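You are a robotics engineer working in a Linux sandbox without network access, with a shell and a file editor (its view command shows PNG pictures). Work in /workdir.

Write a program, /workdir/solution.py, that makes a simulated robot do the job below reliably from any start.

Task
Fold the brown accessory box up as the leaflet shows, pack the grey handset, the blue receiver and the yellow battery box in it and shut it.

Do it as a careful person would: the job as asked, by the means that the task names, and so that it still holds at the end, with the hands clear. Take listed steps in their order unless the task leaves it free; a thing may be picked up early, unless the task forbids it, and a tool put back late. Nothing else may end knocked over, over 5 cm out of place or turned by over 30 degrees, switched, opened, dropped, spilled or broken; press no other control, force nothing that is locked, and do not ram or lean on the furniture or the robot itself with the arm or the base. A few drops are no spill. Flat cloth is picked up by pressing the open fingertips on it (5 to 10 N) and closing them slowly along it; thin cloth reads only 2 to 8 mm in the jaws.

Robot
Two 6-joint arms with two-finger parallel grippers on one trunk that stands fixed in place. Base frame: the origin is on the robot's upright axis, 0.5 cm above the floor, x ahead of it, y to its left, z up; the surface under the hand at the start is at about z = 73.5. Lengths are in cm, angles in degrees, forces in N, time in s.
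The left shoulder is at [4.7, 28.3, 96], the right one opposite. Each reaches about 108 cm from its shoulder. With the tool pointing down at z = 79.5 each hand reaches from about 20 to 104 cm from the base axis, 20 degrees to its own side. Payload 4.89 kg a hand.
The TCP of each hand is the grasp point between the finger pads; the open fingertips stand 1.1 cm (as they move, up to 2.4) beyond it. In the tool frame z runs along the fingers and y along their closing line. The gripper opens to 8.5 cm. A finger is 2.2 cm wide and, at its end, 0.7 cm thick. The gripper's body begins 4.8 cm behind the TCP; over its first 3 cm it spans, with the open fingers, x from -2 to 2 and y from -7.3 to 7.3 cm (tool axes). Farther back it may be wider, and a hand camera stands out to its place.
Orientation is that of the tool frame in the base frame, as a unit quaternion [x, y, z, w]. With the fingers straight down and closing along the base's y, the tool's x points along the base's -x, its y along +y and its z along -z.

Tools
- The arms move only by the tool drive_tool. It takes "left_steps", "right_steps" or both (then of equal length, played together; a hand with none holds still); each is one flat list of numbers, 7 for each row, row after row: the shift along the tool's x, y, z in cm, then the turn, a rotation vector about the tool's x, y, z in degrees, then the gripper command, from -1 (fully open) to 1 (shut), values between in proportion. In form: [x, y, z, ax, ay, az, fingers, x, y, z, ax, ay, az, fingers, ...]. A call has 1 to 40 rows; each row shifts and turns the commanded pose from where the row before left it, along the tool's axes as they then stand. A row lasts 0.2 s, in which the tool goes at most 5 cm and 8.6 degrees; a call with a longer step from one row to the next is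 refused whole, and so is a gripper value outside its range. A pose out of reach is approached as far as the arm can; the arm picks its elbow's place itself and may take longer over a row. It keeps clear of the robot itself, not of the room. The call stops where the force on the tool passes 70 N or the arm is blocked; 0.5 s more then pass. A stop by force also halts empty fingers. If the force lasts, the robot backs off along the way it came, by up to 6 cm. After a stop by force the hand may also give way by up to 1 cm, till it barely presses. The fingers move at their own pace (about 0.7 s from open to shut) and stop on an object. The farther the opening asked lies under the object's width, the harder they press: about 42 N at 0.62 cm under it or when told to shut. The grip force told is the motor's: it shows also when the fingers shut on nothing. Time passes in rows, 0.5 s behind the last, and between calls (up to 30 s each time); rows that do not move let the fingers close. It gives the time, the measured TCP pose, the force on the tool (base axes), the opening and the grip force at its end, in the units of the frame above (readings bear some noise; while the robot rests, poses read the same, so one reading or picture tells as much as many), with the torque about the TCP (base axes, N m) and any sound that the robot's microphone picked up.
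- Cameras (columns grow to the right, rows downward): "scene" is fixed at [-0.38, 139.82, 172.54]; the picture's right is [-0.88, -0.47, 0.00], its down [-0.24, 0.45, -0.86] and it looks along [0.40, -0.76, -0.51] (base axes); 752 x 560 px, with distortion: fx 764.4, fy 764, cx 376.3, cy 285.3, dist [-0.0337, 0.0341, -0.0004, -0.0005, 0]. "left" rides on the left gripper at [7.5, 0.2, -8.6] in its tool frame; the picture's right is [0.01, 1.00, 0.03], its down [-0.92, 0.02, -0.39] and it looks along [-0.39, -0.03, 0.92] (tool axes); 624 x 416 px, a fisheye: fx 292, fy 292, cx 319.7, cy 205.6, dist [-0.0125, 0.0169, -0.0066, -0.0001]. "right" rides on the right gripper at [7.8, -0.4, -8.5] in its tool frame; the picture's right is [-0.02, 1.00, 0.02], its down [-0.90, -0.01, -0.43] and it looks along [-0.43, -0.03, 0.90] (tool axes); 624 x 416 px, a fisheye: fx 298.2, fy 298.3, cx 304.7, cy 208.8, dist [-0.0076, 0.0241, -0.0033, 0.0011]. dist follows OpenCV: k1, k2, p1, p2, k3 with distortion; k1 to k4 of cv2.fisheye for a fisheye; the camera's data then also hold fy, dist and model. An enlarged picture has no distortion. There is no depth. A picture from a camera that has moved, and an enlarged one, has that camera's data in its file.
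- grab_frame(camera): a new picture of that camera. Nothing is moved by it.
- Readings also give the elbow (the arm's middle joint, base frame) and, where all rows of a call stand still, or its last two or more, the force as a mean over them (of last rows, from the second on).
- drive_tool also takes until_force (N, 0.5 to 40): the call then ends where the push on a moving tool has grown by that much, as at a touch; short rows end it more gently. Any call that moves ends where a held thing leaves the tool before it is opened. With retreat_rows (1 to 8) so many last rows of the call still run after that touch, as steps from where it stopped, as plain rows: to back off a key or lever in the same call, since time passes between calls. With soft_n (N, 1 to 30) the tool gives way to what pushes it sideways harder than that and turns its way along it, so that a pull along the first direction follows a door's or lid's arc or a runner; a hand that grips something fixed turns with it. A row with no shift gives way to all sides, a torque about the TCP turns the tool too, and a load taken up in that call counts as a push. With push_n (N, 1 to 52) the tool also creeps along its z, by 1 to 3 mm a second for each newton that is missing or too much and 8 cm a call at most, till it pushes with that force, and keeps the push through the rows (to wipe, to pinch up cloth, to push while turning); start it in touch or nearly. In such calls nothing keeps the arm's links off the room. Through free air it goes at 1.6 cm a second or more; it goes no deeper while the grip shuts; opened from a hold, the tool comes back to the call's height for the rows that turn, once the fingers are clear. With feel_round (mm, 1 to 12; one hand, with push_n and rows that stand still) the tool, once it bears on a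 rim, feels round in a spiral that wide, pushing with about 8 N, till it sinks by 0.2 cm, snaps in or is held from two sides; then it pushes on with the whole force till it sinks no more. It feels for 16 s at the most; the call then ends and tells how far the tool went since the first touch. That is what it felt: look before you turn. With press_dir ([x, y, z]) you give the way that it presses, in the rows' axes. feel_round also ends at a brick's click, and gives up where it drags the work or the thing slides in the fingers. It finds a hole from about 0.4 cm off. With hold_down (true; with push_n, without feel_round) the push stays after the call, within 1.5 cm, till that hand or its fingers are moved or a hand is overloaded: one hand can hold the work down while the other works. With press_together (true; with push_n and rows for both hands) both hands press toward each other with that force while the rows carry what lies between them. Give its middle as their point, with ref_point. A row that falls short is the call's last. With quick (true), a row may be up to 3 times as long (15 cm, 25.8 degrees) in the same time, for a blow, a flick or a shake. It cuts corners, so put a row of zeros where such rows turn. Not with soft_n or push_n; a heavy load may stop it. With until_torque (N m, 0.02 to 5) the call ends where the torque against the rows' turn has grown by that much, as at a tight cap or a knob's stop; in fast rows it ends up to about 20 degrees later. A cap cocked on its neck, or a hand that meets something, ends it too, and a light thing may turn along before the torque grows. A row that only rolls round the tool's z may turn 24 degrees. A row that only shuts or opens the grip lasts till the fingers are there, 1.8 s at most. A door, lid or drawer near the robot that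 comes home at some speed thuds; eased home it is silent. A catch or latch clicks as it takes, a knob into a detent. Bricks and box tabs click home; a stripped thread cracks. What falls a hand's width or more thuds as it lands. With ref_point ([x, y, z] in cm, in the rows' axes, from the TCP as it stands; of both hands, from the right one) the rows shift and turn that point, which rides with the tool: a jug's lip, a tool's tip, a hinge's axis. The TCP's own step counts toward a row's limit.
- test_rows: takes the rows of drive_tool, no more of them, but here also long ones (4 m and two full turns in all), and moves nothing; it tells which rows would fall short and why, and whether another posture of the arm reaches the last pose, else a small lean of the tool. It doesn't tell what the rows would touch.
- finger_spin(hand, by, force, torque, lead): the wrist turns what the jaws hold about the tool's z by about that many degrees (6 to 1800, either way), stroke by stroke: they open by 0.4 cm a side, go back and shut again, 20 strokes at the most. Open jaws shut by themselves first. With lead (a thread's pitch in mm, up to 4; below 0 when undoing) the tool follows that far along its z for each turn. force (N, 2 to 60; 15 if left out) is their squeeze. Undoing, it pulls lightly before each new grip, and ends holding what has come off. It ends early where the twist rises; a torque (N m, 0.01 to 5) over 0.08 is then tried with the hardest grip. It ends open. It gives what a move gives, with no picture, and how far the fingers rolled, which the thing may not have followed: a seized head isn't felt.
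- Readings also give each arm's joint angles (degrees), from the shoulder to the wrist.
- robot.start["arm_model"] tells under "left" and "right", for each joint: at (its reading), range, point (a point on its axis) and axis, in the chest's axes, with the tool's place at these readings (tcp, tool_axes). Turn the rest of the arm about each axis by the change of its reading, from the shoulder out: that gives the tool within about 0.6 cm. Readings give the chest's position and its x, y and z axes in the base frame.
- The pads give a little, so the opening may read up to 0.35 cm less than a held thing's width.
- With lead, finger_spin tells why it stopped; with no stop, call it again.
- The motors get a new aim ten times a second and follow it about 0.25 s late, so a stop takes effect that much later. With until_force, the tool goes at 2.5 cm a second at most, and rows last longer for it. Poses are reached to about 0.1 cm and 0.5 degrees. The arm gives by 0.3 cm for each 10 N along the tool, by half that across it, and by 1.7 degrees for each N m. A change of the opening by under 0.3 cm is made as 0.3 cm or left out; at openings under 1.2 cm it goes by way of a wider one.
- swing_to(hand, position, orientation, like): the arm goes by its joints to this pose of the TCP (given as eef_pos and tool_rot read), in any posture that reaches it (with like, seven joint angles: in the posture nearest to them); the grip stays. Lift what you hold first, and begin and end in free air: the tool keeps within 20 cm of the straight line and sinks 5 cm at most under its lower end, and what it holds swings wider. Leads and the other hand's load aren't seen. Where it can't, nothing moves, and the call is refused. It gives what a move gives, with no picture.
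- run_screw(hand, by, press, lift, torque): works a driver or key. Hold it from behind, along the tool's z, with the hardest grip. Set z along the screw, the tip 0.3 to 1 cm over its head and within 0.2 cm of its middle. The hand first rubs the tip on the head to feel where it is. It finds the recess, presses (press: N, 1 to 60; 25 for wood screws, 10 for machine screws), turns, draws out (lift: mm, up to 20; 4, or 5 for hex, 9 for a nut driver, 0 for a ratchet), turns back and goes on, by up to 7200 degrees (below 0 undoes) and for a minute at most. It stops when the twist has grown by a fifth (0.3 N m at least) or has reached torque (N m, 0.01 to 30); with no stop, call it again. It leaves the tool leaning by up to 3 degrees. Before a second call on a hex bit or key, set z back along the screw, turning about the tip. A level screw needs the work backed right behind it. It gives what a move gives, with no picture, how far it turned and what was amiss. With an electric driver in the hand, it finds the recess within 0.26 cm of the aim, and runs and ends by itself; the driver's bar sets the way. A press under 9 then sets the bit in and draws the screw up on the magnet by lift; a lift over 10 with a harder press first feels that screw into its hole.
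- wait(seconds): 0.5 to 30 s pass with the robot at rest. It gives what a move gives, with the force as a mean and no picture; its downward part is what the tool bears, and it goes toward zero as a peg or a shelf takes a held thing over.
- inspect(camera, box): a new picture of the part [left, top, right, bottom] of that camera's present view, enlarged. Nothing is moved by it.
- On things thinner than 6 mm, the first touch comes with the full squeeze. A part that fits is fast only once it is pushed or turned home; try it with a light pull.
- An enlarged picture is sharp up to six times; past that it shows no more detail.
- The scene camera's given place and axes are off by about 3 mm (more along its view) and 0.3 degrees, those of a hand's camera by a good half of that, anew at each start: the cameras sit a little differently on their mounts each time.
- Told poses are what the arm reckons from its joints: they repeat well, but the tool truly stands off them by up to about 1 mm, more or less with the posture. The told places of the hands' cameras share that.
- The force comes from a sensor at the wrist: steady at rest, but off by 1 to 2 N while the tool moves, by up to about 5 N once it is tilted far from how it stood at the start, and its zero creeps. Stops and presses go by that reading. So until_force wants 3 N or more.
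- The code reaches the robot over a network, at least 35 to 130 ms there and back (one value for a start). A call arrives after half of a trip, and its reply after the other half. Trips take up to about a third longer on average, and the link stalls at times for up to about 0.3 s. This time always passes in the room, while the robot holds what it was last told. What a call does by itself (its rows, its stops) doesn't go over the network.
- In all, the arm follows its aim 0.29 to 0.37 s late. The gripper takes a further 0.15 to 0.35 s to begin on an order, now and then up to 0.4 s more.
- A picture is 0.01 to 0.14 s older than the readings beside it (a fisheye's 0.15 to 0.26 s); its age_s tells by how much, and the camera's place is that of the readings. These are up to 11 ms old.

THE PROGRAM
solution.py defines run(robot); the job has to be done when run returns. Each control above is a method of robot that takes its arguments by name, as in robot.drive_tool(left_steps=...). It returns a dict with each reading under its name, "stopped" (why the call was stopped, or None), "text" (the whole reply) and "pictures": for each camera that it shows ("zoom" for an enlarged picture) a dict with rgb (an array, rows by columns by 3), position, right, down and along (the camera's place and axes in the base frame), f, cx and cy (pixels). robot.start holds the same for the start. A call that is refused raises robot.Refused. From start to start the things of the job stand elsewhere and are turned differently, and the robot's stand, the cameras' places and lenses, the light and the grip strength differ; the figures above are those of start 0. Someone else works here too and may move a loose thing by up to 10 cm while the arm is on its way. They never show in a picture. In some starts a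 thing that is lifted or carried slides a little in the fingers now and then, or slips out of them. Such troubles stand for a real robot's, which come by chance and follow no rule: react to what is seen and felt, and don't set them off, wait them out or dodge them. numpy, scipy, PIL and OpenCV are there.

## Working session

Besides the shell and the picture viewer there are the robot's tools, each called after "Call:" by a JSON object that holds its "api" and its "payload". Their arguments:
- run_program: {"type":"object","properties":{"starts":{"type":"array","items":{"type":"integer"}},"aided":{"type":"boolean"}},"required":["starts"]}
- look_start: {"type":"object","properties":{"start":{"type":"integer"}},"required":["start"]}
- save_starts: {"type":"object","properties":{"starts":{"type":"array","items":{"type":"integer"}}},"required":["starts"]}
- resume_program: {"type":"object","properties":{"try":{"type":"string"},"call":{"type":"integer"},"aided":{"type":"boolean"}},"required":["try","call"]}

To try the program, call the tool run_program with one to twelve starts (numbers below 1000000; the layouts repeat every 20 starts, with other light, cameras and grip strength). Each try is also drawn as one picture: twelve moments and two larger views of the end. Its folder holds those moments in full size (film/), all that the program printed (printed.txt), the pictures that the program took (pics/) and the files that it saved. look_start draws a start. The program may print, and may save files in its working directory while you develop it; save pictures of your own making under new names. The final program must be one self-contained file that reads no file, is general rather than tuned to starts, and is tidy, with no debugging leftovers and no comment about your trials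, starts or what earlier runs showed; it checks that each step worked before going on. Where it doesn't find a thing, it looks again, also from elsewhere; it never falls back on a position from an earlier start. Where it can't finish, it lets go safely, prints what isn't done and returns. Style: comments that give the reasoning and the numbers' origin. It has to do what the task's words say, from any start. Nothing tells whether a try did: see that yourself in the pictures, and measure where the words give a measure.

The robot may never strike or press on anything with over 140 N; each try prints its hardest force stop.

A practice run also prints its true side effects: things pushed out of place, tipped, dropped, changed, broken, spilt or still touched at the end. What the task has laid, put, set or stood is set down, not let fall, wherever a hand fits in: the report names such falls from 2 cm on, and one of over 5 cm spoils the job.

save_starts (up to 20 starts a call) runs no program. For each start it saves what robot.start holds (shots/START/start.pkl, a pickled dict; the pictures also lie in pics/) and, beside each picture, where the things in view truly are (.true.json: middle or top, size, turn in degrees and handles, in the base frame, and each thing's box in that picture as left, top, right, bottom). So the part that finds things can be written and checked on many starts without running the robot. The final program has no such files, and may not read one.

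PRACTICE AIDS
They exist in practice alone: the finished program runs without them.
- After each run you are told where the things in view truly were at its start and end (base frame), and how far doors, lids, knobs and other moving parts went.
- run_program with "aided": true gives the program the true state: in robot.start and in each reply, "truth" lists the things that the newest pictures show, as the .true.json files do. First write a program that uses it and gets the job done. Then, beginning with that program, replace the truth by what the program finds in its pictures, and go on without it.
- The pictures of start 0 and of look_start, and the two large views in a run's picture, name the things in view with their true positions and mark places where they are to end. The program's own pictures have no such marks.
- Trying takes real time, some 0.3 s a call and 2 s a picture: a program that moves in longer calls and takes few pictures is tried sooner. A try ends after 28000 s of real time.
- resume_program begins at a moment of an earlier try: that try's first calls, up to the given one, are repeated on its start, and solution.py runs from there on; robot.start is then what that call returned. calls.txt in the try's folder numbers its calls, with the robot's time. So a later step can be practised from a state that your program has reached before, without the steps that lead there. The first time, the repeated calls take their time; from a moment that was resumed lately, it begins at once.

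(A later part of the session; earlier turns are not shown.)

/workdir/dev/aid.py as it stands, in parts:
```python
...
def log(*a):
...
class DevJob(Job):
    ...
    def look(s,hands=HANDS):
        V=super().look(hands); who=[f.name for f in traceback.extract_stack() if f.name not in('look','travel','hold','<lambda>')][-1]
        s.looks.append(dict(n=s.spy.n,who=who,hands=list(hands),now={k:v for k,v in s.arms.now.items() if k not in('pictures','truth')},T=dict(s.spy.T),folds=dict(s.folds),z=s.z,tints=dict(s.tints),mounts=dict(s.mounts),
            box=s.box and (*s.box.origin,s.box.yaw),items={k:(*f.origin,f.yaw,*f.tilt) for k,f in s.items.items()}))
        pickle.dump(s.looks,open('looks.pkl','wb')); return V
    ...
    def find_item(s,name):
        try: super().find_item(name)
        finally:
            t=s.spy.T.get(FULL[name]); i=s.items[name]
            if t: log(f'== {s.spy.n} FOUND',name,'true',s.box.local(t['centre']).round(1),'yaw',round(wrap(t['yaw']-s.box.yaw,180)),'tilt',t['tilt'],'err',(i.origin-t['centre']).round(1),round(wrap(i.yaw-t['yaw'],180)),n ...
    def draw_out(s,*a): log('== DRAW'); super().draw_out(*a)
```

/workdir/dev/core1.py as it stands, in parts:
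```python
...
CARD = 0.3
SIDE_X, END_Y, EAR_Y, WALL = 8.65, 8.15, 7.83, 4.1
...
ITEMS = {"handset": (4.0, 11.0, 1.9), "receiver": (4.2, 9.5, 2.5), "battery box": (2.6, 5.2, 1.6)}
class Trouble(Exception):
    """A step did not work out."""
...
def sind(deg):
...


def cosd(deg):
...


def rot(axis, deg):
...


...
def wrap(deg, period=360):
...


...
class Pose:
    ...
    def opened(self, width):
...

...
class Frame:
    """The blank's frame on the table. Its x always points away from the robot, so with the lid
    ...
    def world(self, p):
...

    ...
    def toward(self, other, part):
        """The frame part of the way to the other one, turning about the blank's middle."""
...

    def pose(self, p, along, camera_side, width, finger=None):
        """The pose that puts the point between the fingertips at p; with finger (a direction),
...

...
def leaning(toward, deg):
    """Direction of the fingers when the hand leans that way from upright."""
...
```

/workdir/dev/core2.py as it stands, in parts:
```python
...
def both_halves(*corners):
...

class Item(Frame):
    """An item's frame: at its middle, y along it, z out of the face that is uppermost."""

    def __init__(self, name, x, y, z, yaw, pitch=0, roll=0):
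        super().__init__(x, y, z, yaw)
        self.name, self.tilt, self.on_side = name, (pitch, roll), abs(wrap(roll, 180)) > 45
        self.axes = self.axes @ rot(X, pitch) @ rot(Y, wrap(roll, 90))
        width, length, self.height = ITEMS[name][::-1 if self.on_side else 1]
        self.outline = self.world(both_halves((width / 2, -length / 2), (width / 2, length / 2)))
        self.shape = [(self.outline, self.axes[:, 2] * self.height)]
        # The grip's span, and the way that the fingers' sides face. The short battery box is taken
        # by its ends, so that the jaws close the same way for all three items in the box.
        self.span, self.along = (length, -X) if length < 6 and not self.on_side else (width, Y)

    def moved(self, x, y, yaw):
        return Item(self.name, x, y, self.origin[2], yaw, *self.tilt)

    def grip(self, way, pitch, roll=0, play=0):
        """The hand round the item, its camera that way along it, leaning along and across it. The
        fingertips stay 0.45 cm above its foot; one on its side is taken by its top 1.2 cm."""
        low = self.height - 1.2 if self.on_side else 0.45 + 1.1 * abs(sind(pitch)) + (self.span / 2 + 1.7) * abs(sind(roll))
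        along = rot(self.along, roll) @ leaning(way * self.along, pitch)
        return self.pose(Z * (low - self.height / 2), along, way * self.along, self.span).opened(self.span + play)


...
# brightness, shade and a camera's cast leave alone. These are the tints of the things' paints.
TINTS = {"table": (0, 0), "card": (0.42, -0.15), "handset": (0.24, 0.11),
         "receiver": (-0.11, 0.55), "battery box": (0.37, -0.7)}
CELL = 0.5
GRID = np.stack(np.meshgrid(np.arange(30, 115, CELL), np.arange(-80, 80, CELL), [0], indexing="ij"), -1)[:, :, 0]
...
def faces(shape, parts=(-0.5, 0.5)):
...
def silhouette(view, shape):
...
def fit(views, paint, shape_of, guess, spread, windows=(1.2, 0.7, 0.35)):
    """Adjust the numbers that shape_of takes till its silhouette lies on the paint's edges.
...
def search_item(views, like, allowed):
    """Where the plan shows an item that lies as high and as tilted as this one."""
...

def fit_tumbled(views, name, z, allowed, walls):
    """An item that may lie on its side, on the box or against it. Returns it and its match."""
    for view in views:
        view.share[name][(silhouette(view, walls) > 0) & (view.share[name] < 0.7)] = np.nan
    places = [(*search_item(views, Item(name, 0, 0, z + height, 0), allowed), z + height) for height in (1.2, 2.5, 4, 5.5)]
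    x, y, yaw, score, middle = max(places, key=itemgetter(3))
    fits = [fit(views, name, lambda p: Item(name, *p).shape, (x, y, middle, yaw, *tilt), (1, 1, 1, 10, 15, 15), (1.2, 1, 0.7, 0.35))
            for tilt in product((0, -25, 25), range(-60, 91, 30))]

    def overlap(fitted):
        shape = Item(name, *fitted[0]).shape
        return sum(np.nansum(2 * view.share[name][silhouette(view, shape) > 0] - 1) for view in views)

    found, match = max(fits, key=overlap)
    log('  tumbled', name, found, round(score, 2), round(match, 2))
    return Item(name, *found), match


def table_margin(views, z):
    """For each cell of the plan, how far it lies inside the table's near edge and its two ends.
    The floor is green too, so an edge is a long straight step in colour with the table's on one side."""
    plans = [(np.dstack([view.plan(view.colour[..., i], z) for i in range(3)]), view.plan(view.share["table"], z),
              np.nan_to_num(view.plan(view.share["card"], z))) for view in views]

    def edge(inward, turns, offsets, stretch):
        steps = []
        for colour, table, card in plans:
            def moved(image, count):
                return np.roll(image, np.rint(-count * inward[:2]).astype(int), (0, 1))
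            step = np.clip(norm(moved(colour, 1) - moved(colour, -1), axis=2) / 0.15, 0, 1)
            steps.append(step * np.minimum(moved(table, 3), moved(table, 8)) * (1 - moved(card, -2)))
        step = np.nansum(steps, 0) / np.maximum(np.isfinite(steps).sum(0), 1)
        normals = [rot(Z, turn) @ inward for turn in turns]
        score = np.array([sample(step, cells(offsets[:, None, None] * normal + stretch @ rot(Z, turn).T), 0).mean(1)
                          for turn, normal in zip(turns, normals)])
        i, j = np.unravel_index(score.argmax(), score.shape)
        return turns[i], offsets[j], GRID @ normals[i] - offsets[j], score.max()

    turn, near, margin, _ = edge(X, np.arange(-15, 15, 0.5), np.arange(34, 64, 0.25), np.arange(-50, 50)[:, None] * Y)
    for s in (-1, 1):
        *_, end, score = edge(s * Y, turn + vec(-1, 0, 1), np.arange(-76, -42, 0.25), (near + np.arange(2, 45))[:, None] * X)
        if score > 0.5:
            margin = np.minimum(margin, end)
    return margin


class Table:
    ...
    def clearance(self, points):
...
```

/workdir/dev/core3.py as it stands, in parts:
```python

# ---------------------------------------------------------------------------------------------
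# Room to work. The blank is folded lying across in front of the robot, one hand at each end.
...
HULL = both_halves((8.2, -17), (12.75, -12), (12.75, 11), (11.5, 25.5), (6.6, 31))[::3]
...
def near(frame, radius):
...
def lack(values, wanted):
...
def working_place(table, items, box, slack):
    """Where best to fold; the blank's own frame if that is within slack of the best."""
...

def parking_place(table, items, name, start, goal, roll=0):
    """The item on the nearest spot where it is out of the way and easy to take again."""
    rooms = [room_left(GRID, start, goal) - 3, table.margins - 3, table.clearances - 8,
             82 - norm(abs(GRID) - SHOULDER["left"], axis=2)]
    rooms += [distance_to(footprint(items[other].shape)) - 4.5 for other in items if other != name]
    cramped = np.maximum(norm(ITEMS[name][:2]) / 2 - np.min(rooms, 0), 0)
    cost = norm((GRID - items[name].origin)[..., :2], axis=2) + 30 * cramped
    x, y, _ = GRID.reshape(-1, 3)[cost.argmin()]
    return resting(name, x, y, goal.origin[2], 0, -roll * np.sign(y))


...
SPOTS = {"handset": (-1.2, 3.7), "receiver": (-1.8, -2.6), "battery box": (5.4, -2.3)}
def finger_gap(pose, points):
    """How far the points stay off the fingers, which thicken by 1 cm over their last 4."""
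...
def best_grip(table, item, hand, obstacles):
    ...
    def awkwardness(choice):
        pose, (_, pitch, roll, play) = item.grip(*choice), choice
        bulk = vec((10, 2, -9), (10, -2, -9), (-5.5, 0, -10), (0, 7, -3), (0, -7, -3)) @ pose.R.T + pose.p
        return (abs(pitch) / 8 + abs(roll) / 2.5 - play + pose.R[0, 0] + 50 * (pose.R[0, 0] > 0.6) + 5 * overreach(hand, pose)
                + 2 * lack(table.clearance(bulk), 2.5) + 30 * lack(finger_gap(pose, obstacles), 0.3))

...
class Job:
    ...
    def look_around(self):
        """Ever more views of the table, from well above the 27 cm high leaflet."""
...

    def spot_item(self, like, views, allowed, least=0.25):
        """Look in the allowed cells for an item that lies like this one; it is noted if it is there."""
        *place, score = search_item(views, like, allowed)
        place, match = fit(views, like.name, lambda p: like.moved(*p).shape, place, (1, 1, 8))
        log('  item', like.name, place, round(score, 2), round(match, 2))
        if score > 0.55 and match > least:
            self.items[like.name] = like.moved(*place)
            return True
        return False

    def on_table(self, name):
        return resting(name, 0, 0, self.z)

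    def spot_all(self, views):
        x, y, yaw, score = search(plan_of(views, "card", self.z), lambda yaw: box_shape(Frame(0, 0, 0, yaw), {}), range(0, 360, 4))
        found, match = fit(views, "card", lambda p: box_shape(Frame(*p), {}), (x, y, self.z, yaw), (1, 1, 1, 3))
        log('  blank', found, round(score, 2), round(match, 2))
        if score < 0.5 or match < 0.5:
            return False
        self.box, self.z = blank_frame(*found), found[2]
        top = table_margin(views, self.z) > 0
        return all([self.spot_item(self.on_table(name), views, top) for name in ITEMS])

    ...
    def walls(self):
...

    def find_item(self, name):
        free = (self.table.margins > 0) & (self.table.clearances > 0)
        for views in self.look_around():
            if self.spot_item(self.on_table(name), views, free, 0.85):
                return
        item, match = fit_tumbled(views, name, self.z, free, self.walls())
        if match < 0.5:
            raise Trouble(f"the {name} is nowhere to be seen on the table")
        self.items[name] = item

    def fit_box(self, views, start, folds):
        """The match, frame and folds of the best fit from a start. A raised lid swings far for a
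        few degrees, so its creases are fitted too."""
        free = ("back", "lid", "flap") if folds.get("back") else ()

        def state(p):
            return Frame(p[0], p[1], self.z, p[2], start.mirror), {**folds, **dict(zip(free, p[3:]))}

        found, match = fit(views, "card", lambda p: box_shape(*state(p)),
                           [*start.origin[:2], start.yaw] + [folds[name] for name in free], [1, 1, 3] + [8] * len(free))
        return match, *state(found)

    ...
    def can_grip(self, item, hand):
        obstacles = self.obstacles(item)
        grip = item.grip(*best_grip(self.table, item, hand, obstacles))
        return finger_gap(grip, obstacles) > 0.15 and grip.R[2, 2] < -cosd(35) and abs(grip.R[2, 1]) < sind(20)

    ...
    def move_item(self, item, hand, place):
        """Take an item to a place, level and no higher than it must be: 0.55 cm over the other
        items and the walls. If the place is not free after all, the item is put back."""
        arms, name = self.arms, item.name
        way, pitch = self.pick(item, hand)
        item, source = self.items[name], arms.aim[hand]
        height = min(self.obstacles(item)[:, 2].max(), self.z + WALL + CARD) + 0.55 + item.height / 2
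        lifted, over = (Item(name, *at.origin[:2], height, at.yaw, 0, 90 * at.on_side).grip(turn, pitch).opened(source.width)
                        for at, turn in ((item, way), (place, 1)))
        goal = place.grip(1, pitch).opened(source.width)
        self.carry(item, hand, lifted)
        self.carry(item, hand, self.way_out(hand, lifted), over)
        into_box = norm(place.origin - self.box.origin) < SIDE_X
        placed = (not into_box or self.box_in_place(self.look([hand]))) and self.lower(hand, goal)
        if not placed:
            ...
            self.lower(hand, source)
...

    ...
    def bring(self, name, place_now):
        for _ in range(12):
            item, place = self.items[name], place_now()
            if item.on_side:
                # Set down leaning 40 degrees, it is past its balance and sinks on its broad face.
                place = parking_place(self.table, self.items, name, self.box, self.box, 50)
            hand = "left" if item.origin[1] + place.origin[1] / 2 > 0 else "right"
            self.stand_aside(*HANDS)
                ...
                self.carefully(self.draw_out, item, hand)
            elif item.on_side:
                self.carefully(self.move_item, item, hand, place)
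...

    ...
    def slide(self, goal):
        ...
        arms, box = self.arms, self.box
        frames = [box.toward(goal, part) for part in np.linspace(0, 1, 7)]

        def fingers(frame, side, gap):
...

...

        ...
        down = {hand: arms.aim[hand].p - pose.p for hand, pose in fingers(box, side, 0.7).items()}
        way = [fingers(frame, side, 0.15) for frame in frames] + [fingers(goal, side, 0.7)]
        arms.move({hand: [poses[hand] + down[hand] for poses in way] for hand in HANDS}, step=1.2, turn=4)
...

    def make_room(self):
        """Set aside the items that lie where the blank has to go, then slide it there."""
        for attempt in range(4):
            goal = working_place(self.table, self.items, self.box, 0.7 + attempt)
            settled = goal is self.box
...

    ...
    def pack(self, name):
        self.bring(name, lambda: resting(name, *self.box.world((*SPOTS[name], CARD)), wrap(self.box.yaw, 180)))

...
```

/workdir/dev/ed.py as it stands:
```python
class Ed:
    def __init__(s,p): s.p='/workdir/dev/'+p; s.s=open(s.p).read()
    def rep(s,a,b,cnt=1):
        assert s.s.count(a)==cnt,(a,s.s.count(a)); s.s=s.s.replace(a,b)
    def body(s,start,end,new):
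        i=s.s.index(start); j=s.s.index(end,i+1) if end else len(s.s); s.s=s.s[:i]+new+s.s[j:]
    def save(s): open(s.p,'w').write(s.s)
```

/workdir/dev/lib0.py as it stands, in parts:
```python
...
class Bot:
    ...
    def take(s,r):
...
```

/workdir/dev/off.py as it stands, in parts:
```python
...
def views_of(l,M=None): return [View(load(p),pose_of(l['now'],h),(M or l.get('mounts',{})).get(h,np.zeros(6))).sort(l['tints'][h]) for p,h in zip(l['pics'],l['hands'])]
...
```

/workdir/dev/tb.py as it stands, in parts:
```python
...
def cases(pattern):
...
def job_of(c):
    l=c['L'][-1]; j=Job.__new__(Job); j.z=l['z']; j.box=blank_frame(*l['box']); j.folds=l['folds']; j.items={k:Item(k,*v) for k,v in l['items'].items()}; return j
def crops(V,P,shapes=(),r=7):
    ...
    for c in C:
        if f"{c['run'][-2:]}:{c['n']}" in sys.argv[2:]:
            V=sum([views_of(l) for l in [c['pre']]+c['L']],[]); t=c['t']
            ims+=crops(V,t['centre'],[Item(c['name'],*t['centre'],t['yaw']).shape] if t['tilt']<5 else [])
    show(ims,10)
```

```bash
cd /workdir && cp dev/core2.py dev/core2_v6.txt && cp dev/core3.py dev/core3_v6.txt && cat > /tmp/e.py <<'EOF'
import sys; sys.path.insert(0,'dev')
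from ed import Ed
e=Ed('core2.py')
e.rep('"card": (0.42, -0.15), "handset": (0.24, 0.11),\n         "receiver": (-0.11, 0.55), "battery box": (0.37, -0.7)}','"card": (0.42, -0.15), "handset": (0.2, 0.06),\n         "receiver": (-0.11, 0.55), "battery box": (0.35, -0.75)}')
e.body('class Item(Frame):','# ------','''# The ways that an item can stand: which of its measures then run across, along and up.
FLAT, ON_SIDE, ON_END = (0, 1, 2), (2, 1, 0), (2, 0, 1)


class Item(Frame):
    """An item's frame: at its middle, y along it, z out of the face that is uppermost."""

    def __init__(self, name, stance, x, y, z, yaw, pitch=0, roll=0):
        super().__init__(x, y, z, yaw)
        self.name, self.stance, self.tilt = name, stance, (pitch, roll)
        self.axes = self.axes @ rot(X, pitch) @ rot(Y, roll)
        width, length, self.height = np.take(ITEMS[name], stance)
        self.too_tall = self.height > WALL - CARD
        self.outline = self.world(both_halves((width / 2, -length / 2), (width / 2, length / 2)))
        self.shape = [(self.outline, self.axes[:, 2] * self.height)]
        # The grip's span, and the way that the fingers' sides face. The short battery box is taken
        # by its ends, so that the jaws close the same way for all three items in the box.
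        self.span, self.along = (length, -X) if length < 6 and not self.too_tall else (width, Y)

    def moved(self, x, y, yaw):
        return Item(self.name, self.stance, x, y, self.origin[2], yaw, *self.tilt)

    def levelled(self, z):
        return Item(self.name, self.stance, *self.origin[:2], z, self.yaw)

    def grip(self, way, pitch, roll=0, play=0):
        """The hand round the item, its camera that way along it, leaning along and across it. The
        fingertips stay 0.45 cm above its foot; one that stands tall is taken by its top 1.2 cm."""
        low = self.height - 1.2 if self.too_tall else 0.45 + 1.1 * abs(sind(pitch)) + (self.span / 2 + 1.7) * abs(sind(roll))
        along = rot(self.along, roll) @ leaning(way * self.along, pitch)
        return self.pose(Z * (low - self.height / 2), along, way * self.along, self.span).opened(self.span + play)


def resting(name, stance, x, y, z, yaw=0, roll=0):
    """The item on a surface at height z, turned so that the jaws close square to the yaw."""
    item = Item(name, stance, 0, 0, 0, 0, 0, roll)
    return Item(name, stance, x, y, z - np.vstack(faces(item.shape))[:, 2].min(), yaw + 90 * item.along[1], 0, roll)


''')
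e.body('def fit_tumbled','def table_margin','''def fit_tumbled(views, name, z, allowed, walls):
    """An item that may stand any way up, on the table, another item or the walls, or lean on them.
    Returns it and its match."""
    for view in views:
        view.share[name][(silhouette(view, walls) > 0) & (view.share[name] < 0.7)] = np.nan

    def placed(like):
        *place, score = search_item(views, like, allowed)
        return score, like.moved(*place)

    def fitted(item, tilt=()):
        guess, spread = (*item.origin, item.yaw, *tilt), (1, 1, 1, 10, 15, 15) if tilt else (1, 1, 0.3, 10)
        found, match = fit(views, name, lambda p: Item(name, item.stance, *p).shape, guess, spread, (1.2, 1, 0.7, 0.35))
        item = Item(name, item.stance, *found)
        overlap = sum(np.nansum(2 * view.share[name][silhouette(view, item.shape) > 0] - 1) for view in views)
        # Sides in the shade take on the table's green, which looks like a lean; so a lean must be clear.
        return overlap * (0.88 if tilt else 1), item, match

    starts = [max((placed(resting(name, stance, 0, 0, z + height)) for height in (0.15, 1.2, 2.5, 4.4)), key=itemgetter(0))[1]
              for stance in (FLAT, ON_SIDE, ON_END)]
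    fits = [fitted(start) for start in starts]
    fits += [fitted(start, tilt) for start in starts[:2] for tilt in product((0, -35, 35), (0, -30, 30))]
    log('  tumbled', name, *[(round(f[0]), f[1].stance, (f[1].origin[2] - f[1].height / 2 - z).round(1), np.round(f[1].tilt), round(f[2], 2)) for f in fits[:3] + [max(fits[3:], key=itemgetter(0))]])
    return max(fits, key=itemgetter(0))[1:]


''')
e.save()
e=Ed('core3.py')
e.rep('def parking_place(table, items, name, start, goal, roll=0):','def parking_place(table, items, name, start, goal):')
e.rep('''    return resting(name, x, y, goal.origin[2], 0, -roll * np.sign(y))
''','''    # One that stands tall is set down leaning 40 degrees: past its balance, it sinks on its broad face.
    return resting(name, items[name].stance, x, y, goal.origin[2], 0, 40 * np.sign(y) * items[name].too_tall)
''')
e.rep('return resting(name, 0, 0, self.z)','return resting(name, FLAT, 0, 0, self.z)')
e.rep('def spot_item(self, like, views, allowed, least=0.25):','def spot_item(self, like, views, allowed, least=0.55):')
e.rep('if score > 0.55 and match > least:','if score > least and match > 0.25:')
e.rep('''        return all([self.spot_item(self.on_table(name), views, top) for name in ITEMS])''','''        # A corner of the leaflet scores up to 0.62 as the grey handset.
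        return all([self.spot_item(self.on_table(name), views, top, 0.66) for name in ITEMS])''')
e.body('    def find_item(self','    def fit_box','''    def find_item(self, name):
        free = (self.table.margins > 0) & (self.table.clearances > 0)
        for views in self.look_around():
            item, match = fit_tumbled(views, name, self.z, free, self.walls())
            if match > 0.45:
                self.items[name] = item
                return
        raise Trouble(f"the {name} is nowhere to be seen on the table")

''')
e.rep('''        lifted, over = (Item(name, *at.origin[:2], height, at.yaw, 0, 90 * at.on_side).grip(turn, pitch).opened(source.width)
                        for at, turn in ((item, way), (place, 1)))
        goal = place.grip(1, pitch).opened(source.width)
''','''        lifted = item.levelled(height).grip(way, pitch).opened(source.width)
        over, goal = (at.grip(1, pitch).opened(source.width) for at in (place.levelled(height), place))
''')
e.rep('''            item, place = self.items[name], place_now()
            if item.on_side:
                # Set down leaning 40 degrees, it is past its balance and sinks on its broad face.
                place = parking_place(self.table, self.items, name, self.box, self.box, 50)
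''','''            item = self.items[name]
            place = parking_place(self.table, self.items, name, self.box, self.box) if item.too_tall else place_now()
''')
e.rep('elif item.on_side:','elif item.too_tall:')
e.rep('resting(name, *self.box.world((*SPOTS[name], CARD)), wrap(self.box.yaw, 180)))','resting(name, self.items[name].stance, *self.box.world((*SPOTS[name], CARD)), wrap(self.box.yaw, 180)))')
# make_room
e.rep('''        frames = [box.toward(goal, part) for part in np.linspace(0, 1, 7)]
''','''        # The blank lags the fingers by 0.7 cm, so they go that much farther.
        farther = 0.7 / max(norm(goal.world(HULL) - box.world(HULL), axis=1).mean(), 1)
        frames = [box.toward(goal, part) for part in np.linspace(0, 1 + farther, 7)]
''')
e.rep('+ [fingers(goal, side, 0.7)]','+ [fingers(frames[-1], side, 0.7)]')
e.rep('''        for attempt in range(4):
            goal = working_place(self.table, self.items, self.box, 0.7 + attempt)''','''        for attempt in range(6):
            goal = working_place(self.table, self.items, self.box, 0.7 * 2.4 ** attempt)''')
e.save()
e=Ed('aid.py')
e.rep("items={k:(*f.origin,f.yaw,*f.tilt)","items={k:(f.stance,*f.origin,f.yaw,*f.tilt)")
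e.rep("np.round(i.tilt))","np.round(i.tilt),i.stance)")
e.save()
e=Ed('tb.py')
e.rep("j.items={k:Item(k,*v) for","j.items={k:Item(k,*v) if len(v)==7 else Item(k,FLAT,*v) for")
e.rep("Item(c['name'],*t['centre']","Item(c['name'],FLAT,*t['centre']")
e.save()
EOF
python3 /tmp/e.py && cat > dev/t13.py <<'EOF'
from tb import *
import off,io,contextlib
from multiprocessing import Pool
C=cases(sys.argv[1]); NV=int(sys.argv[2])
if sys.argv[3:]: C=[c for c in C if f"{c['run'][-2:]}:{c['n']}" in sys.argv[3:]]
def one(c):
    j=job_of(c); V=sum([views_of(l) for l in c['L'][:NV]],[]); t=c['t']; buf=io.StringIO(); t0=time.process_time()
    with contextlib.redirect_stdout(buf): i,m=fit_tumbled(V,c['name'],j.z,near(Frame(*t['centre'],0),30)&(GRID[...,0]<j.box.origin[0]+24),j.walls())
    return f"{c['run'][-2:]}:{c['n']} {c['name'][:4]} {len(V)}v {'' if c['fresh'] else 'STALE '}h{t['centre'][2]-j.z:.1f} tilt{t['tilt']} err{(i.origin-t['centre']).round(1)} {round(wrap(i.yaw-t['yaw'],90))} {'FSE'[[FLAT,ON_SIDE,ON_END].index(i.stance)]}{np.round(i.tilt)} m{m:.2f} {time.process_time()-t0:.0f}s |"+re.sub(r'np.float64|array|\(\d, \d, \d\)|[(),]','',buf.getvalue().strip().split(c['name'])[-1])
with Pool(2) as P: print('\n'.join(P.map(one,C)))
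EOF
time python3 dev/t13.py '038*' 2
```

```text
21:235 hand 4v h1.1 tilt0 err[0.  0.  0.2] 1 F[0 0] m0.91 1s | 3890  0.4 [0 0] 0.91 3381  -0.8 [0 0] 0.43 -1641  4.4 [0 0] 0.01 3474  0.5 [  0. -10.] 0.9
21:278 hand 4v h1.1 tilt0 err[-0.1 -0.   0.2] 0 F[0 0] m0.92 1s | 3866  0.4 [0 0] 0.92 3457  -0.8 [0 0] 0.43 -1450  4.4 [0 0] 0.01 3479  0.5 [ -1. -12.] 0.89
21:306 hand 4v h1.1 tilt0 err[ 0.1 -0.1  0.2] 0 F[0 0] m0.93 1s | 4072  0.4 [0 0] 0.93 3556  -0.5 [0 0] 0.37 -1624  4.4 [0 0] 0.01 3666  0.4 [  0. -11.] 0.94
21:356 rece 4v h1.1 tilt180 err[ 0.1 -0.   0. ] -1 F[0 0] m0.96 1s | 4282  -0.1 [0 0] 0.96 3429  -0.4 [0 0] 0.54 -1554  2.5 [0 0] 0.01 3808  -0.1 [-0.  5.] 0.94
21:411 batt 4v h0.6 tilt0 err[ 0.  -0.1 -0. ] 0 F[0 0] m0.94 1s | 1045  -0.2 [0 0] 0.94 891  -0.1 [0 0] 0.57 -320  2.4 [0 0] 0.12 955  -0.2 [-7. -3.] 0.98
21:439 batt 4v h0.6 tilt0 err[ 0.1 -0.1 -0.1] -2 F[0 0] m0.92 1s | 1202  -0.2 [0 0] 0.92 1042  -0.2 [0 0] 0.65 -335  2.4 [0 0] 0.19 1085  -0.0 [ -5. -37.] 0.93
21:470 batt 4v h0.6 tilt0 err[0.  0.  0.1] -1 F[0 0] m0.81 1s | 1234  -0.1 [0 0] 0.81 1068  -0.2 [0 0] 0.68 287  0.0 [0 0] 0.19 1133  -0.2 [-4. 23.] 0.93
21:515 hand 4v h1.1 tilt0 err[ 0.  -0.   0.2] -1 F[0 0] m0.84 1s | 4277  0.4 [0 0] 0.84 3212  -0.3 [0 0] 0.34 -1249  0.2 [0 0] 0.0 3799  0.4 [1. 7.] 0.82
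21:565 hand 4v h0.8 tilt0 err[0.2 0.3 0.3] 0 F[0 0] m0.72 1s | 3497  0.2 [0 0] 0.72 3299  -0.6 [0 0] 0.47 -118  0.2 [0 0] 0.03 3268  0.5 [  1. -25.] 0.78
21:593 hand 4v h0.8 tilt0 err[0.2 0.2 0.3] 2 F[0 0] m0.70 1s | 3003  0.2 [0 0] 0.7 2687  -0.5 [0 0] 0.5 -418  4.4 [0 0] 0.17 2739  0.4 [  1. -26.] 0.78
21:621 hand 4v h0.8 tilt0 err[0. 0. 0.] 1 F[0 0] m0.61 1s | 3353  -0.1 [0 0] 0.61 3211  -0.6 [0 0] 0.41 -244  4.4 [0 0] 0.03 3132  0.4 [  3. -24.] 0.73
21:648 hand 4v h0.8 tilt0 err[ 0.  0. -0.] -1 F[0 0] m0.60 1s | 3268  -0.1 [0 0] 0.6 3054  -0.5 [0 0] 0.39 -175  4.4 [0 0] 0.08 3109  0.4 [  1. -24.] 0.85
21:676 hand 4v h0.8 tilt0 err[ 0.1 -0.  -0.1] 0 F[0 0] m0.61 1s | 3169  -0.2 [0 0] 0.61 3006  -0.4 [0 0] 0.43 4  4.4 [0 0] 0.08 3071  0.3 [  1. -26.] 0.88
22:233 hand 4v h0.9 tilt0 err[ 0.1  0.1 -0. ] 0 F[0 0] m0.78 1s | 4304  -0.1 [0 0] 0.78 2460  0.2 [0 0] 0.4 459  0.3 [0 0] 0.1 3790  -0.0 [-4. -1.] 0.81
22:261 hand 4v h0.9 tilt0 err[ 0.1 -0.  -0.1] 0 F[0 0] m0.75 1s | 4019  -0.2 [0 0] 0.75 2395  0.4 [0 0] 0.41 635  0.2 [0 0] 0.14 3541  -0.2 [4. 0.] 0.76
22:308 rece 4v h1.2 tilt0 err[-0.1 -0.   0.1] 0 F[0 0] m0.90 1s | 4591  0.1 [0 0] 0.9 3862  -0.9 [0 0] 0.49 1001  -0.3 [0 0] 0.15 4056  0.0 [ 1. -1.] 0.87
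22:363 batt 4v h1.5 tilt90 err[-0.1  0.1  0.5] 0 S[0 0] m0.70 1s | 819  1.1 [0 0] 0.6 1126  0.7 [0 0] 0.7 738  -0.2 [0 0] 0.37 1052  0.8 [-28.   1.] 0.78
22:392 batt 4v h1.5 tilt90 err[0.1 0.1 0.1] -8 S[0 0] m0.89 1s | 971  1.0 [0 0] 0.53 1349  0.3 [0 0] 0.89 584  0.3 [0 0] 0.37 1193  0.5 [-15.   1.] 0.91
24:236 hand 4v h1.1 tilt0 err[-0.3 -0.4  0. ] 1 F[0 0] m0.71 1s | 4070  0.2 [0 0] 0.71 3267  -0.2 [0 0] 0.35 114  0.2 [0 0] 0.07 3732  0.6 [  3. -27.] 0.87
24:295 rece 4v h2.0 tilt90 err[-0.1  0.2  0.1] 0 S[0 0] m0.90 1s | 2739  1.4 [0 0] 0.73 3106  0.0 [0 0] 0.9 732  0.0 [0 0] 0.24 2819  -0.1 [ 1. -2.] 0.9
24:333 rece 4v h1.1 tilt180 err[0.1 0.1 0. ] 0 F[0 0] m0.81 1s | 3336  -0.1 [0 0] 0.81 2388  0.2 [0 0] 0.45 415  4.4 [0 0] 0.06 3028  -0.1 [7. 3.] 0.77
24:392 batt 4v h1.2 tilt90 err[ 0. -0.  0.] 2 S[0 0] m0.94 1s | 874  1.0 [0 0] 0.84 889  -0.0 [0 0] 0.94 313  0.1 [0 0] 0.3 775  -0.1 [-1. -1.] 0.94
24:421 batt 4v h1.2 tilt90 err[-0.  -0.1  0.1] 1 S[0 0] m0.98 1s | 910  1.0 [0 0] 0.86 953  -0.0 [0 0] 0.98 311  0.1 [0 0] 0.32 828  -0.1 [ 2. -4.] 0.98
24:440 batt 4v STALE h1.2 tilt90 err[ 1.1 -0.1 -0.4] -1 F[0 0] m0.97 1s | 1275  0.0 [0 0] 0.97 1086  -0.0 [0 0] 0.53 -114  4.3 [0 0] 0.13 1116  -0.0 [-3.  2.] 0.98
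24:543 hand 4v h5.2 tilt2 err[ 0.  -0.1  0. ] 0 F[0 0] m0.94 1s | 5804  4.3 [0 0] 0.94 4472  3.6 [0 0] 0.4 502  0.1 [0 0] 0.02 5160  4.4 [ -1. -13.] 0.9
24:602 rece 4v h1.1 tilt0 err[ 0.   0.  -0.1] 0 F[0 0] m0.83 1s | 3641  -0.2 [0 0] 0.83 2977  -0.5 [0 0] 0.43 567  0.2 [0 0] 0.28 3282  -0.1 [  1. -10.] 0.88
24:661 batt 4v h2.5 tilt90 err[-0.2  0.3  0.7] 20 E[0 0] m0.58 1s | 478  3.9 [0 0] 0.54 582  2.4 [0 0] 0.4 835  0.7 [0 0] 0.58 628  3.1 [-8. 18.] 0.64
24:695 batt 4v h2.5 tilt90 err[-0.5 -0.   1.3] -23 E[0 0] m0.36 1s | 440  3.9 [0 0] 0.51 577  2.4 [0 0] 0.4 732  1.2 [0 0] 0.36 628  3.2 [-8. 18.] 0.62
24:729 batt 4v h2.5 tilt90 err[-0.2  0.3  0.7] 20 E[0 0] m0.54 1s | 442  3.9 [0 0] 0.55 595  2.4 [0 0] 0.37 844  0.6 [0 0] 0.54 644  2.0 [-10.  23.] 0.45
24:756 batt 4v h2.5 tilt90 err[-0.1  0.1  0.7] 10 E[0 0] m0.53 1s | 429  3.9 [0 0] 0.57 582  2.4 [0 0] 0.39 856  0.7 [0 0] 0.53 602  3.1 [-10.  23.] 0.6
24:776 batt 4v h0.7 tilt0 err[-0.   0.1  0. ] 0 F[0 0] m0.95 1s | 1497  -0.0 [0 0] 0.95 1207  -0.2 [0 0] 0.41 523  0.1 [0 0] 0.34 1325  -0.0 [ 3. -0.] 0.98
27:231 hand 4v h5.2 tilt2 err[-0.  -0.1  0.1] 0 F[0 0] m0.87 1s | 5141  4.3 [0 0] 0.87 3897  3.5 [0 0] 0.4 552  0.2 [0 0] 0.04 4547  4.3 [1. 7.] 0.9
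27:268 rece 4v h1.2 tilt0 err[ 0.  -0.   0.2] 0 F[0 0] m0.86 1s | 2291  0.1 [0 0] 0.86 1572  0.1 [0 0] 0.28 696  0.3 [0 0] 0.25 2087  0.0 [ 3. -6.] 0.91
27:305 rece 4v h1.5 tilt0 err[ 0.1 -0.3  0.1] 0 F[0 0] m0.90 1s | 3232  0.4 [0 0] 0.9 2895  -0.3 [0 0] 0.54 849  -0.1 [0 0] 0.21 2889  0.4 [ 3. 15.] 0.84
27:333 rece 4v h1.5 tilt0 err[ 0.1 -0.1  0.3] -1 F[0 0] m0.88 1s | 3631  0.6 [0 0] 0.88 3464  -0.1 [0 0] 0.56 1327  -0.1 [0 0] 0.27 3348  0.5 [  0. -18.] 0.86
27:391 batt 4v h1.2 tilt90 err[ 0.1 -0.1  0.1] -6 S[0 0] m0.91 1s | 1152  0.4 [0 0] 0.89 1212  0.0 [0 0] 0.91 750  -0.1 [0 0] 0.26 1061  -0.1 [-12.  -1.] 0.82
27:419 batt 4v h1.2 tilt90 err[ 0.  -0.1  0.1] 0 S[0 0] m0.91 1s | 1183  0.4 [0 0] 0.87 1235  -0.0 [0 0] 0.91 699  0.1 [0 0] 0.29 1103  -0.0 [0. 3.] 0.92
27:448 batt 4v h1.2 tilt90 err[ 0.1 -0.   0.1] 0 S[0 0] m0.89 1s | 1101  0.4 [0 0] 0.88 1238  0.0 [0 0] 0.89 687  0.2 [0 0] 0.27 1082  0.0 [4. 1.] 0.88
27:475 batt 4v h1.2 tilt90 err[ 0.  -0.1  0.1] 0 S[0 0] m0.87 1s | 1092  0.4 [0 0] 0.88 1248  -0.0 [0 0] 0.87 726  0.0 [0 0] 0.2 1117  0.1 [-13.   3.] 0.89
27:502 batt 4v h1.2 tilt90 err[ 0.1 -0.   0.1] -2 S[0 0] m0.97 1s | 1078  0.4 [0 0] 0.9 1100  0.0 [0 0] 0.97 575  0.0 [0 0] 0.26 972  0.5 [-0. -4.] 0.93
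27:521 batt 4v h0.7 tilt180 err[ 0.  -0.1  0.1] 0 F[0 0] m0.91 1s | 1689  -0.0 [0 0] 0.91 991  -0.3 [0 0] 0.5 425  0.1 [0 0] 0.28 1515  -0.0 [  6. -19.] 0.93
27:624 hand 4v STALE h0.9 tilt0 err[ 7.9 20.6 -0. ] -12 F[-21. -13.] m0.39 1s | 1829  0.0 [0 0] 0.33 1803  -0.0 [0 0] 0.48 876  4.4 [0 0] 0.12 1896  -0.1 [-21. -13.] 0.39
27:679 rece 4v STALE h1.2 tilt0 err[-6.  23.5 -0.1] -3 F[0 0] m0.91 1s | 3373  -0.1 [0 0] 0.91 2578  -1.1 [0 0] 0.43 716  -0.0 [0 0] 0.24 2994  -0.1 [-1. -7.] 0.89
27:707 rece 4v STALE h1.2 tilt0 err[-6.3 21.4 -0. ] -11 F[0 0] m0.86 1s | 3564  -0.1 [0 0] 0.86 2628  -0.4 [0 0] 0.41 762  0.1 [0 0] 0.28 3178  0.0 [ 2. -6.] 0.88
27:766 batt 4v h2.5 tilt90 err[ 0.1  0.3 -0.1] 4 F[-38.  -4.] m0.68 1s | 547  1.6 [0 0] 0.39 389  1.2 [0 0] 0.29 408  2.5 [0 0] 0.18 583  1.6 [-38.  -4.] 0.68
27:795 batt 4v h0.7 tilt0 err[ 0.1  0.1 -0. ] 0 F[0 0] m0.97 1s | 1331  -0.1 [0 0] 0.97 974  -0.2 [0 0] 0.48 499  -0.0 [0 0] 0.4 1186  -0.1 [ 0. -4.] 0.97
36:222 hand 4v h3.7 tilt32 err[-0.1 -0.   0.2] 8 F[-29.  20.] m0.91 1s | 3659  2.3 [0 0] 0.43 2839  0.1 [0 0] 0.25 55  0.2 [0 0] 0.09 4421  2.9 [-29.  20.] 0.91
36:250 hand 4v h3.7 tilt32 err[-0.   0.1  0.2] 9 F[-28.  21.] m0.91 1s | 3644  2.5 [0 0] 0.43 2730  0.0 [0 0] 0.25 171  0.2 [0 0] 0.08 4385  3.0 [-28.  21.] 0.91
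36:309 rece 4v h1.9 tilt90 err[-0.1  0.2  0.2] 28 S[0 0] m0.92 1s | 2746  1.4 [0 0] 0.66 3838  -0.0 [0 0] 0.92 291  0.1 [0 0] 0.24 3363  -0.0 [0. 1.] 0.93
36:335 rece 4v STALE h2.2 tilt135 err[ 0.  -0.9 -1.1] 0 F[0 0] m0.96 1s | 3993  -0.2 [0 0] 0.96 2960  -1.6 [0 0] 0.55 457  0.0 [0 0] 0.15 3524  -0.2 [1. 1.] 0.97
36:354 rece 4v h1.0 tilt180 err[0.  0.1 0.1] 0 F[0 0] m0.96 1s | 4462  -0.1 [0 0] 0.96 3307  -0.3 [0 0] 0.49 897  0.1 [0 0] 0.25 3929  -0.1 [-1.  1.] 0.94
36:409 batt 4v h4.3 tilt52 err[-0.1 -0.3 -0.2] 12 F[-47.  -3.] m0.66 1s | 1129  2.5 [0 0] 0.47 497  4.4 [0 0] 0.14 818  2.3 [0 0] 0.26 1261  3.3 [-47.  -3.] 0.66
36:439 batt 4v h2.8 tilt69 err[ 0.4 -0.2  0.2] 22 F[-33.  20.] m0.49 1s | 937  2.3 [0 0] 0.37 537  1.1 [0 0] 0.22 101  2.3 [0 0] 0.31 964  2.2 [-33.  20.] 0.49
real	0m41.786s
user	1m15.789s
sys	0m1.077s
```

```bash
cd /workdir && rm -f /tmp/a.png; python3 dev/tb.py '038*' 24:661 27:766 36:222 36:409 36:439 2>&1 | tail -3
```

```text
(no output)
```

View /tmp/a.png

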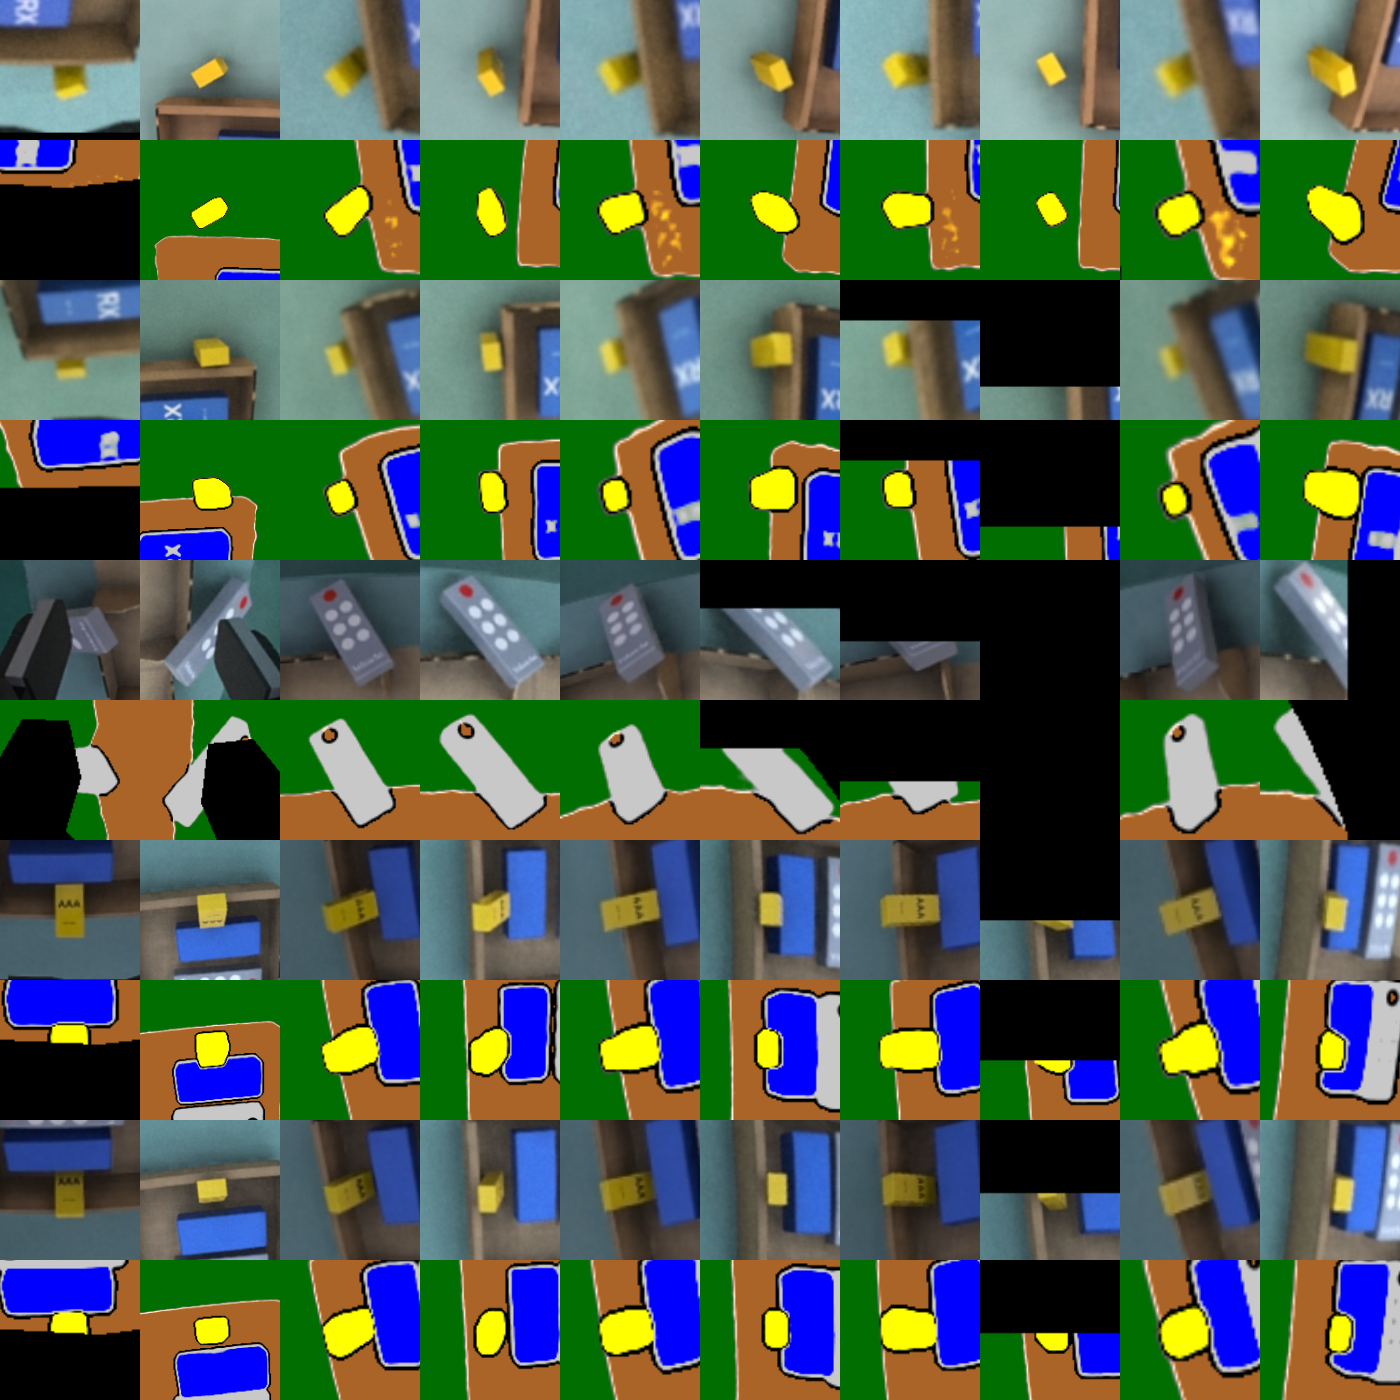

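```bash
cd /workdir && cat > /tmp/e.py <<'EOF'
import sys; sys.path.insert(0,'dev')
from ed import Ed
e=Ed('core2.py')
e.rep('(0, 1, 2), (2, 1, 0), (2, 0, 1)','(0, 1, 2), (2, 1, 0), (0, 2, 1)')
e.body('    def placed(like):','def table_margin','''    def placed(stance):
        likes = [resting(name, stance, 0, 0, z + height) for height in (0.15, 1.2, 2.5, 4.4)]
        *place, _, like = max(((*search_item(views, like, allowed), like) for like in likes), key=itemgetter(3))
        return like.moved(*place)

    def fitted(item, tilt):
        guess, spread = (*item.origin, item.yaw, *tilt), (1, 1, 1, 10, 15, 15) if tilt else (1, 1, 0.3, 10)
        found, match = fit(views, name, lambda p: Item(name, item.stance, *p).shape, guess, spread, (1.2, 1, 0.7, 0.35))
        item = Item(name, item.stance, *found)
        overlap = sum(np.nansum(2 * view.share[name][silhouette(view, item.shape) > 0] - 1) for view in views)
        # Sides in the shade take on the table's green, which looks like a lean; so a lean must be clear.
        return overlap * (0.92 - norm(item.tilt) / 500 if tilt else 1), item, match

    starts = [placed(FLAT), placed(ON_SIDE)]
    starts += [resting(name, ON_END, *starts[0].origin[:2], z, starts[0].yaw + turn) for turn in range(0, 180, 45)]
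    tilts = [(), *product((0, -30, 30), repeat=2)]
    return max((fitted(*start) for start in product(starts, tilts)), key=itemgetter(0))[1:]


''')
e.save()
e=Ed('core3.py')
e.rep('''                + 2 * lack(table.clearance(bulk), 2.5) + 30 * lack(finger_gap(pose, obstacles), 0.3))''','''                + 2 * lack(table.clearance(bulk), 2.5) + 3 * lack(bulk[:, 2] - item.origin[2], 3)
                + 30 * lack(finger_gap(pose, obstacles), 0.3))''')
e.rep('grip.R[2, 2] < -cosd(35) and abs(grip.R[2, 1]) < sind(20)','grip.R[2, 2] < -cosd(45) and abs(grip.R[2, 1]) < sind(25)')
e.save()
EOF
python3 /tmp/e.py && time python3 dev/t13.py '038*' 2 | cut -c1-100 | awk '!/tilt(0|180|2) .*F\[0 0\]/'; python3 dev/t13.py '038*' 4 | cut -c1-100 | awk '!/tilt(0|180|2) .*F\[0 0\]/'
```

```text
22:363 batt 4v h1.5 tilt90 err[-0.1  0.1  0.5] 0 S[0 0] m0.70 2s |
22:392 batt 4v h1.5 tilt90 err[0.1 0.1 0.1] -8 S[0 0] m0.89 2s |
24:295 rece 4v h2.0 tilt90 err[-0.1  0.2  0.1] 0 S[0 0] m0.90 2s |
24:392 batt 4v h1.2 tilt90 err[ 0. -0.  0.] 2 S[0 0] m0.94 2s |
24:421 batt 4v h1.2 tilt90 err[-0.  -0.1  0.1] 1 S[0 0] m0.98 1s |
24:440 batt 4v STALE h1.2 tilt90 err[ 1.1 -0.1 -0.4] -1 F[0 0] m0.97 2s |
24:661 batt 4v h2.5 tilt90 err[ 0.  0. -0.] -11 E[0 0] m0.78 2s |
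24:695 batt 4v h2.5 tilt90 err[-0. -0. -0.] -11 E[0 0] m0.75 1s |
24:729 batt 4v h2.5 tilt90 err[-0.  0. -0.] -10 E[0 0] m0.78 1s |
24:756 batt 4v h2.5 tilt90 err[-0. -0.  0.] -5 E[0 0] m0.78 1s |
27:391 batt 4v h1.2 tilt90 err[ 0.1 -0.1  0.1] -6 S[0 0] m0.91 2s |
27:419 batt 4v h1.2 tilt90 err[ 0.  -0.1  0.1] 0 S[0 0] m0.91 2s |
27:448 batt 4v h1.2 tilt90 err[ 0.1 -0.   0.1] 0 S[0 0] m0.89 1s |
27:475 batt 4v h1.2 tilt90 err[ 0.  -0.1  0.1] 0 S[0 0] m0.87 1s |
27:502 batt 4v h1.2 tilt90 err[ 0.1 -0.   0.1] -2 S[0 0] m0.97 1s |
27:766 batt 4v h2.5 tilt90 err[ 0.1 -0.1  0. ] 2 E[0 0] m0.90 1s |
36:222 hand 4v h3.7 tilt32 err[-0.   0.   0.1] 8 F[-26.  12.] m0.88 2s |
36:250 hand 4v h3.7 tilt32 err[-0.   0.1  0.2] 8 F[-28.  19.] m0.89 2s |
36:309 rece 4v h1.9 tilt90 err[-0.1  0.2  0.2] 28 S[0 0] m0.92 2s |
36:335 rece 4v STALE h2.2 tilt135 err[ 0.  -0.9 -1.1] 0 F[0 0] m0.96 1s |
36:409 batt 4v h4.3 tilt52 err[ 0.1 -0.3 -0.4] 10 F[-42.  19.] m0.64 1s |
36:439 batt 4v h2.8 tilt69 err[-0.  -0.4 -0.1] -23 E[0 0] m0.51 1s |
22:363 batt 8v h1.5 tilt90 err[-0.   0.1  0.3] 1 S[0 0] m0.70 2s |
22:392 batt 8v h1.5 tilt90 err[0.1 0.1 0.2] -8 S[0 0] m0.87 2s |
24:295 rece 8v h2.0 tilt90 err[0.  0.2 0. ] 0 S[0 0] m0.90 2s |
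24:392 batt 8v h1.2 tilt90 err[ 0. -0. -0.] 1 S[0 0] m0.94 2s |
24:421 batt 8v h1.2 tilt90 err[-0.  -0.1  0. ] 1 S[0 0] m0.96 2s |
24:440 batt 4v STALE h1.2 tilt90 err[ 1.1 -0.1 -0.4] -1 F[0 0] m0.97 1s |
24:661 batt 8v h2.5 tilt90 err[-0.  0. -0.] -9 E[0 0] m0.73 2s |
24:695 batt 8v h2.5 tilt90 err[-0.  0.  0.] -7 E[0 0] m0.73 2s |
24:729 batt 8v h2.5 tilt90 err[ 0.  0. -0.] -6 E[0 0] m0.75 2s |
24:756 batt 8v h2.5 tilt90 err[ 0.  0. -0.] 0 E[0 0] m0.74 2s |
27:391 batt 8v h1.2 tilt90 err[ 0.1 -0.1  0.1] -6 S[0 0] m0.87 2s |
27:419 batt 8v h1.2 tilt90 err[ 0.  -0.1  0.1] 0 S[0 0] m0.88 2s |
27:448 batt 8v h1.2 tilt90 err[ 0.1 -0.   0.1] 0 S[0 0] m0.83 2s |
27:475 batt 8v h1.2 tilt90 err[ 0.  -0.1  0.1] 0 S[0 0] m0.83 2s |
27:502 batt 8v h1.2 tilt90 err[ 0.  -0.   0.1] -2 S[0 0] m0.93 2s |
27:766 batt 8v h2.5 tilt90 err[ 0.1 -0.  -0. ] -7 E[0 0] m0.78 2s |
36:222 hand 8v h3.7 tilt32 err[-0.  -0.   0.1] 9 F[-28.  18.] m0.90 2s |
36:250 hand 8v h3.7 tilt32 err[-0.   0.1  0.1] 9 F[-28.  17.] m0.90 2s |
36:309 rece 8v h1.9 tilt90 err[-0.1  0.1  0.2] 28 S[0 0] m0.93 2s |
36:335 rece 4v STALE h2.2 tilt135 err[ 0.  -0.9 -1.1] 0 F[0 0] m0.96 1s |
36:409 batt 8v h4.3 tilt52 err[ 0.1 -0.1 -0.1] -2 F[-52.  -3.] m0.82 2s |
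36:439 batt 8v h2.8 tilt69 err[ 0.  -0.7 -0.2] 1 E[0 0] m0.49 2s |
real	0m52.920s
user	1m35.402s
sys	0m1.147s
```

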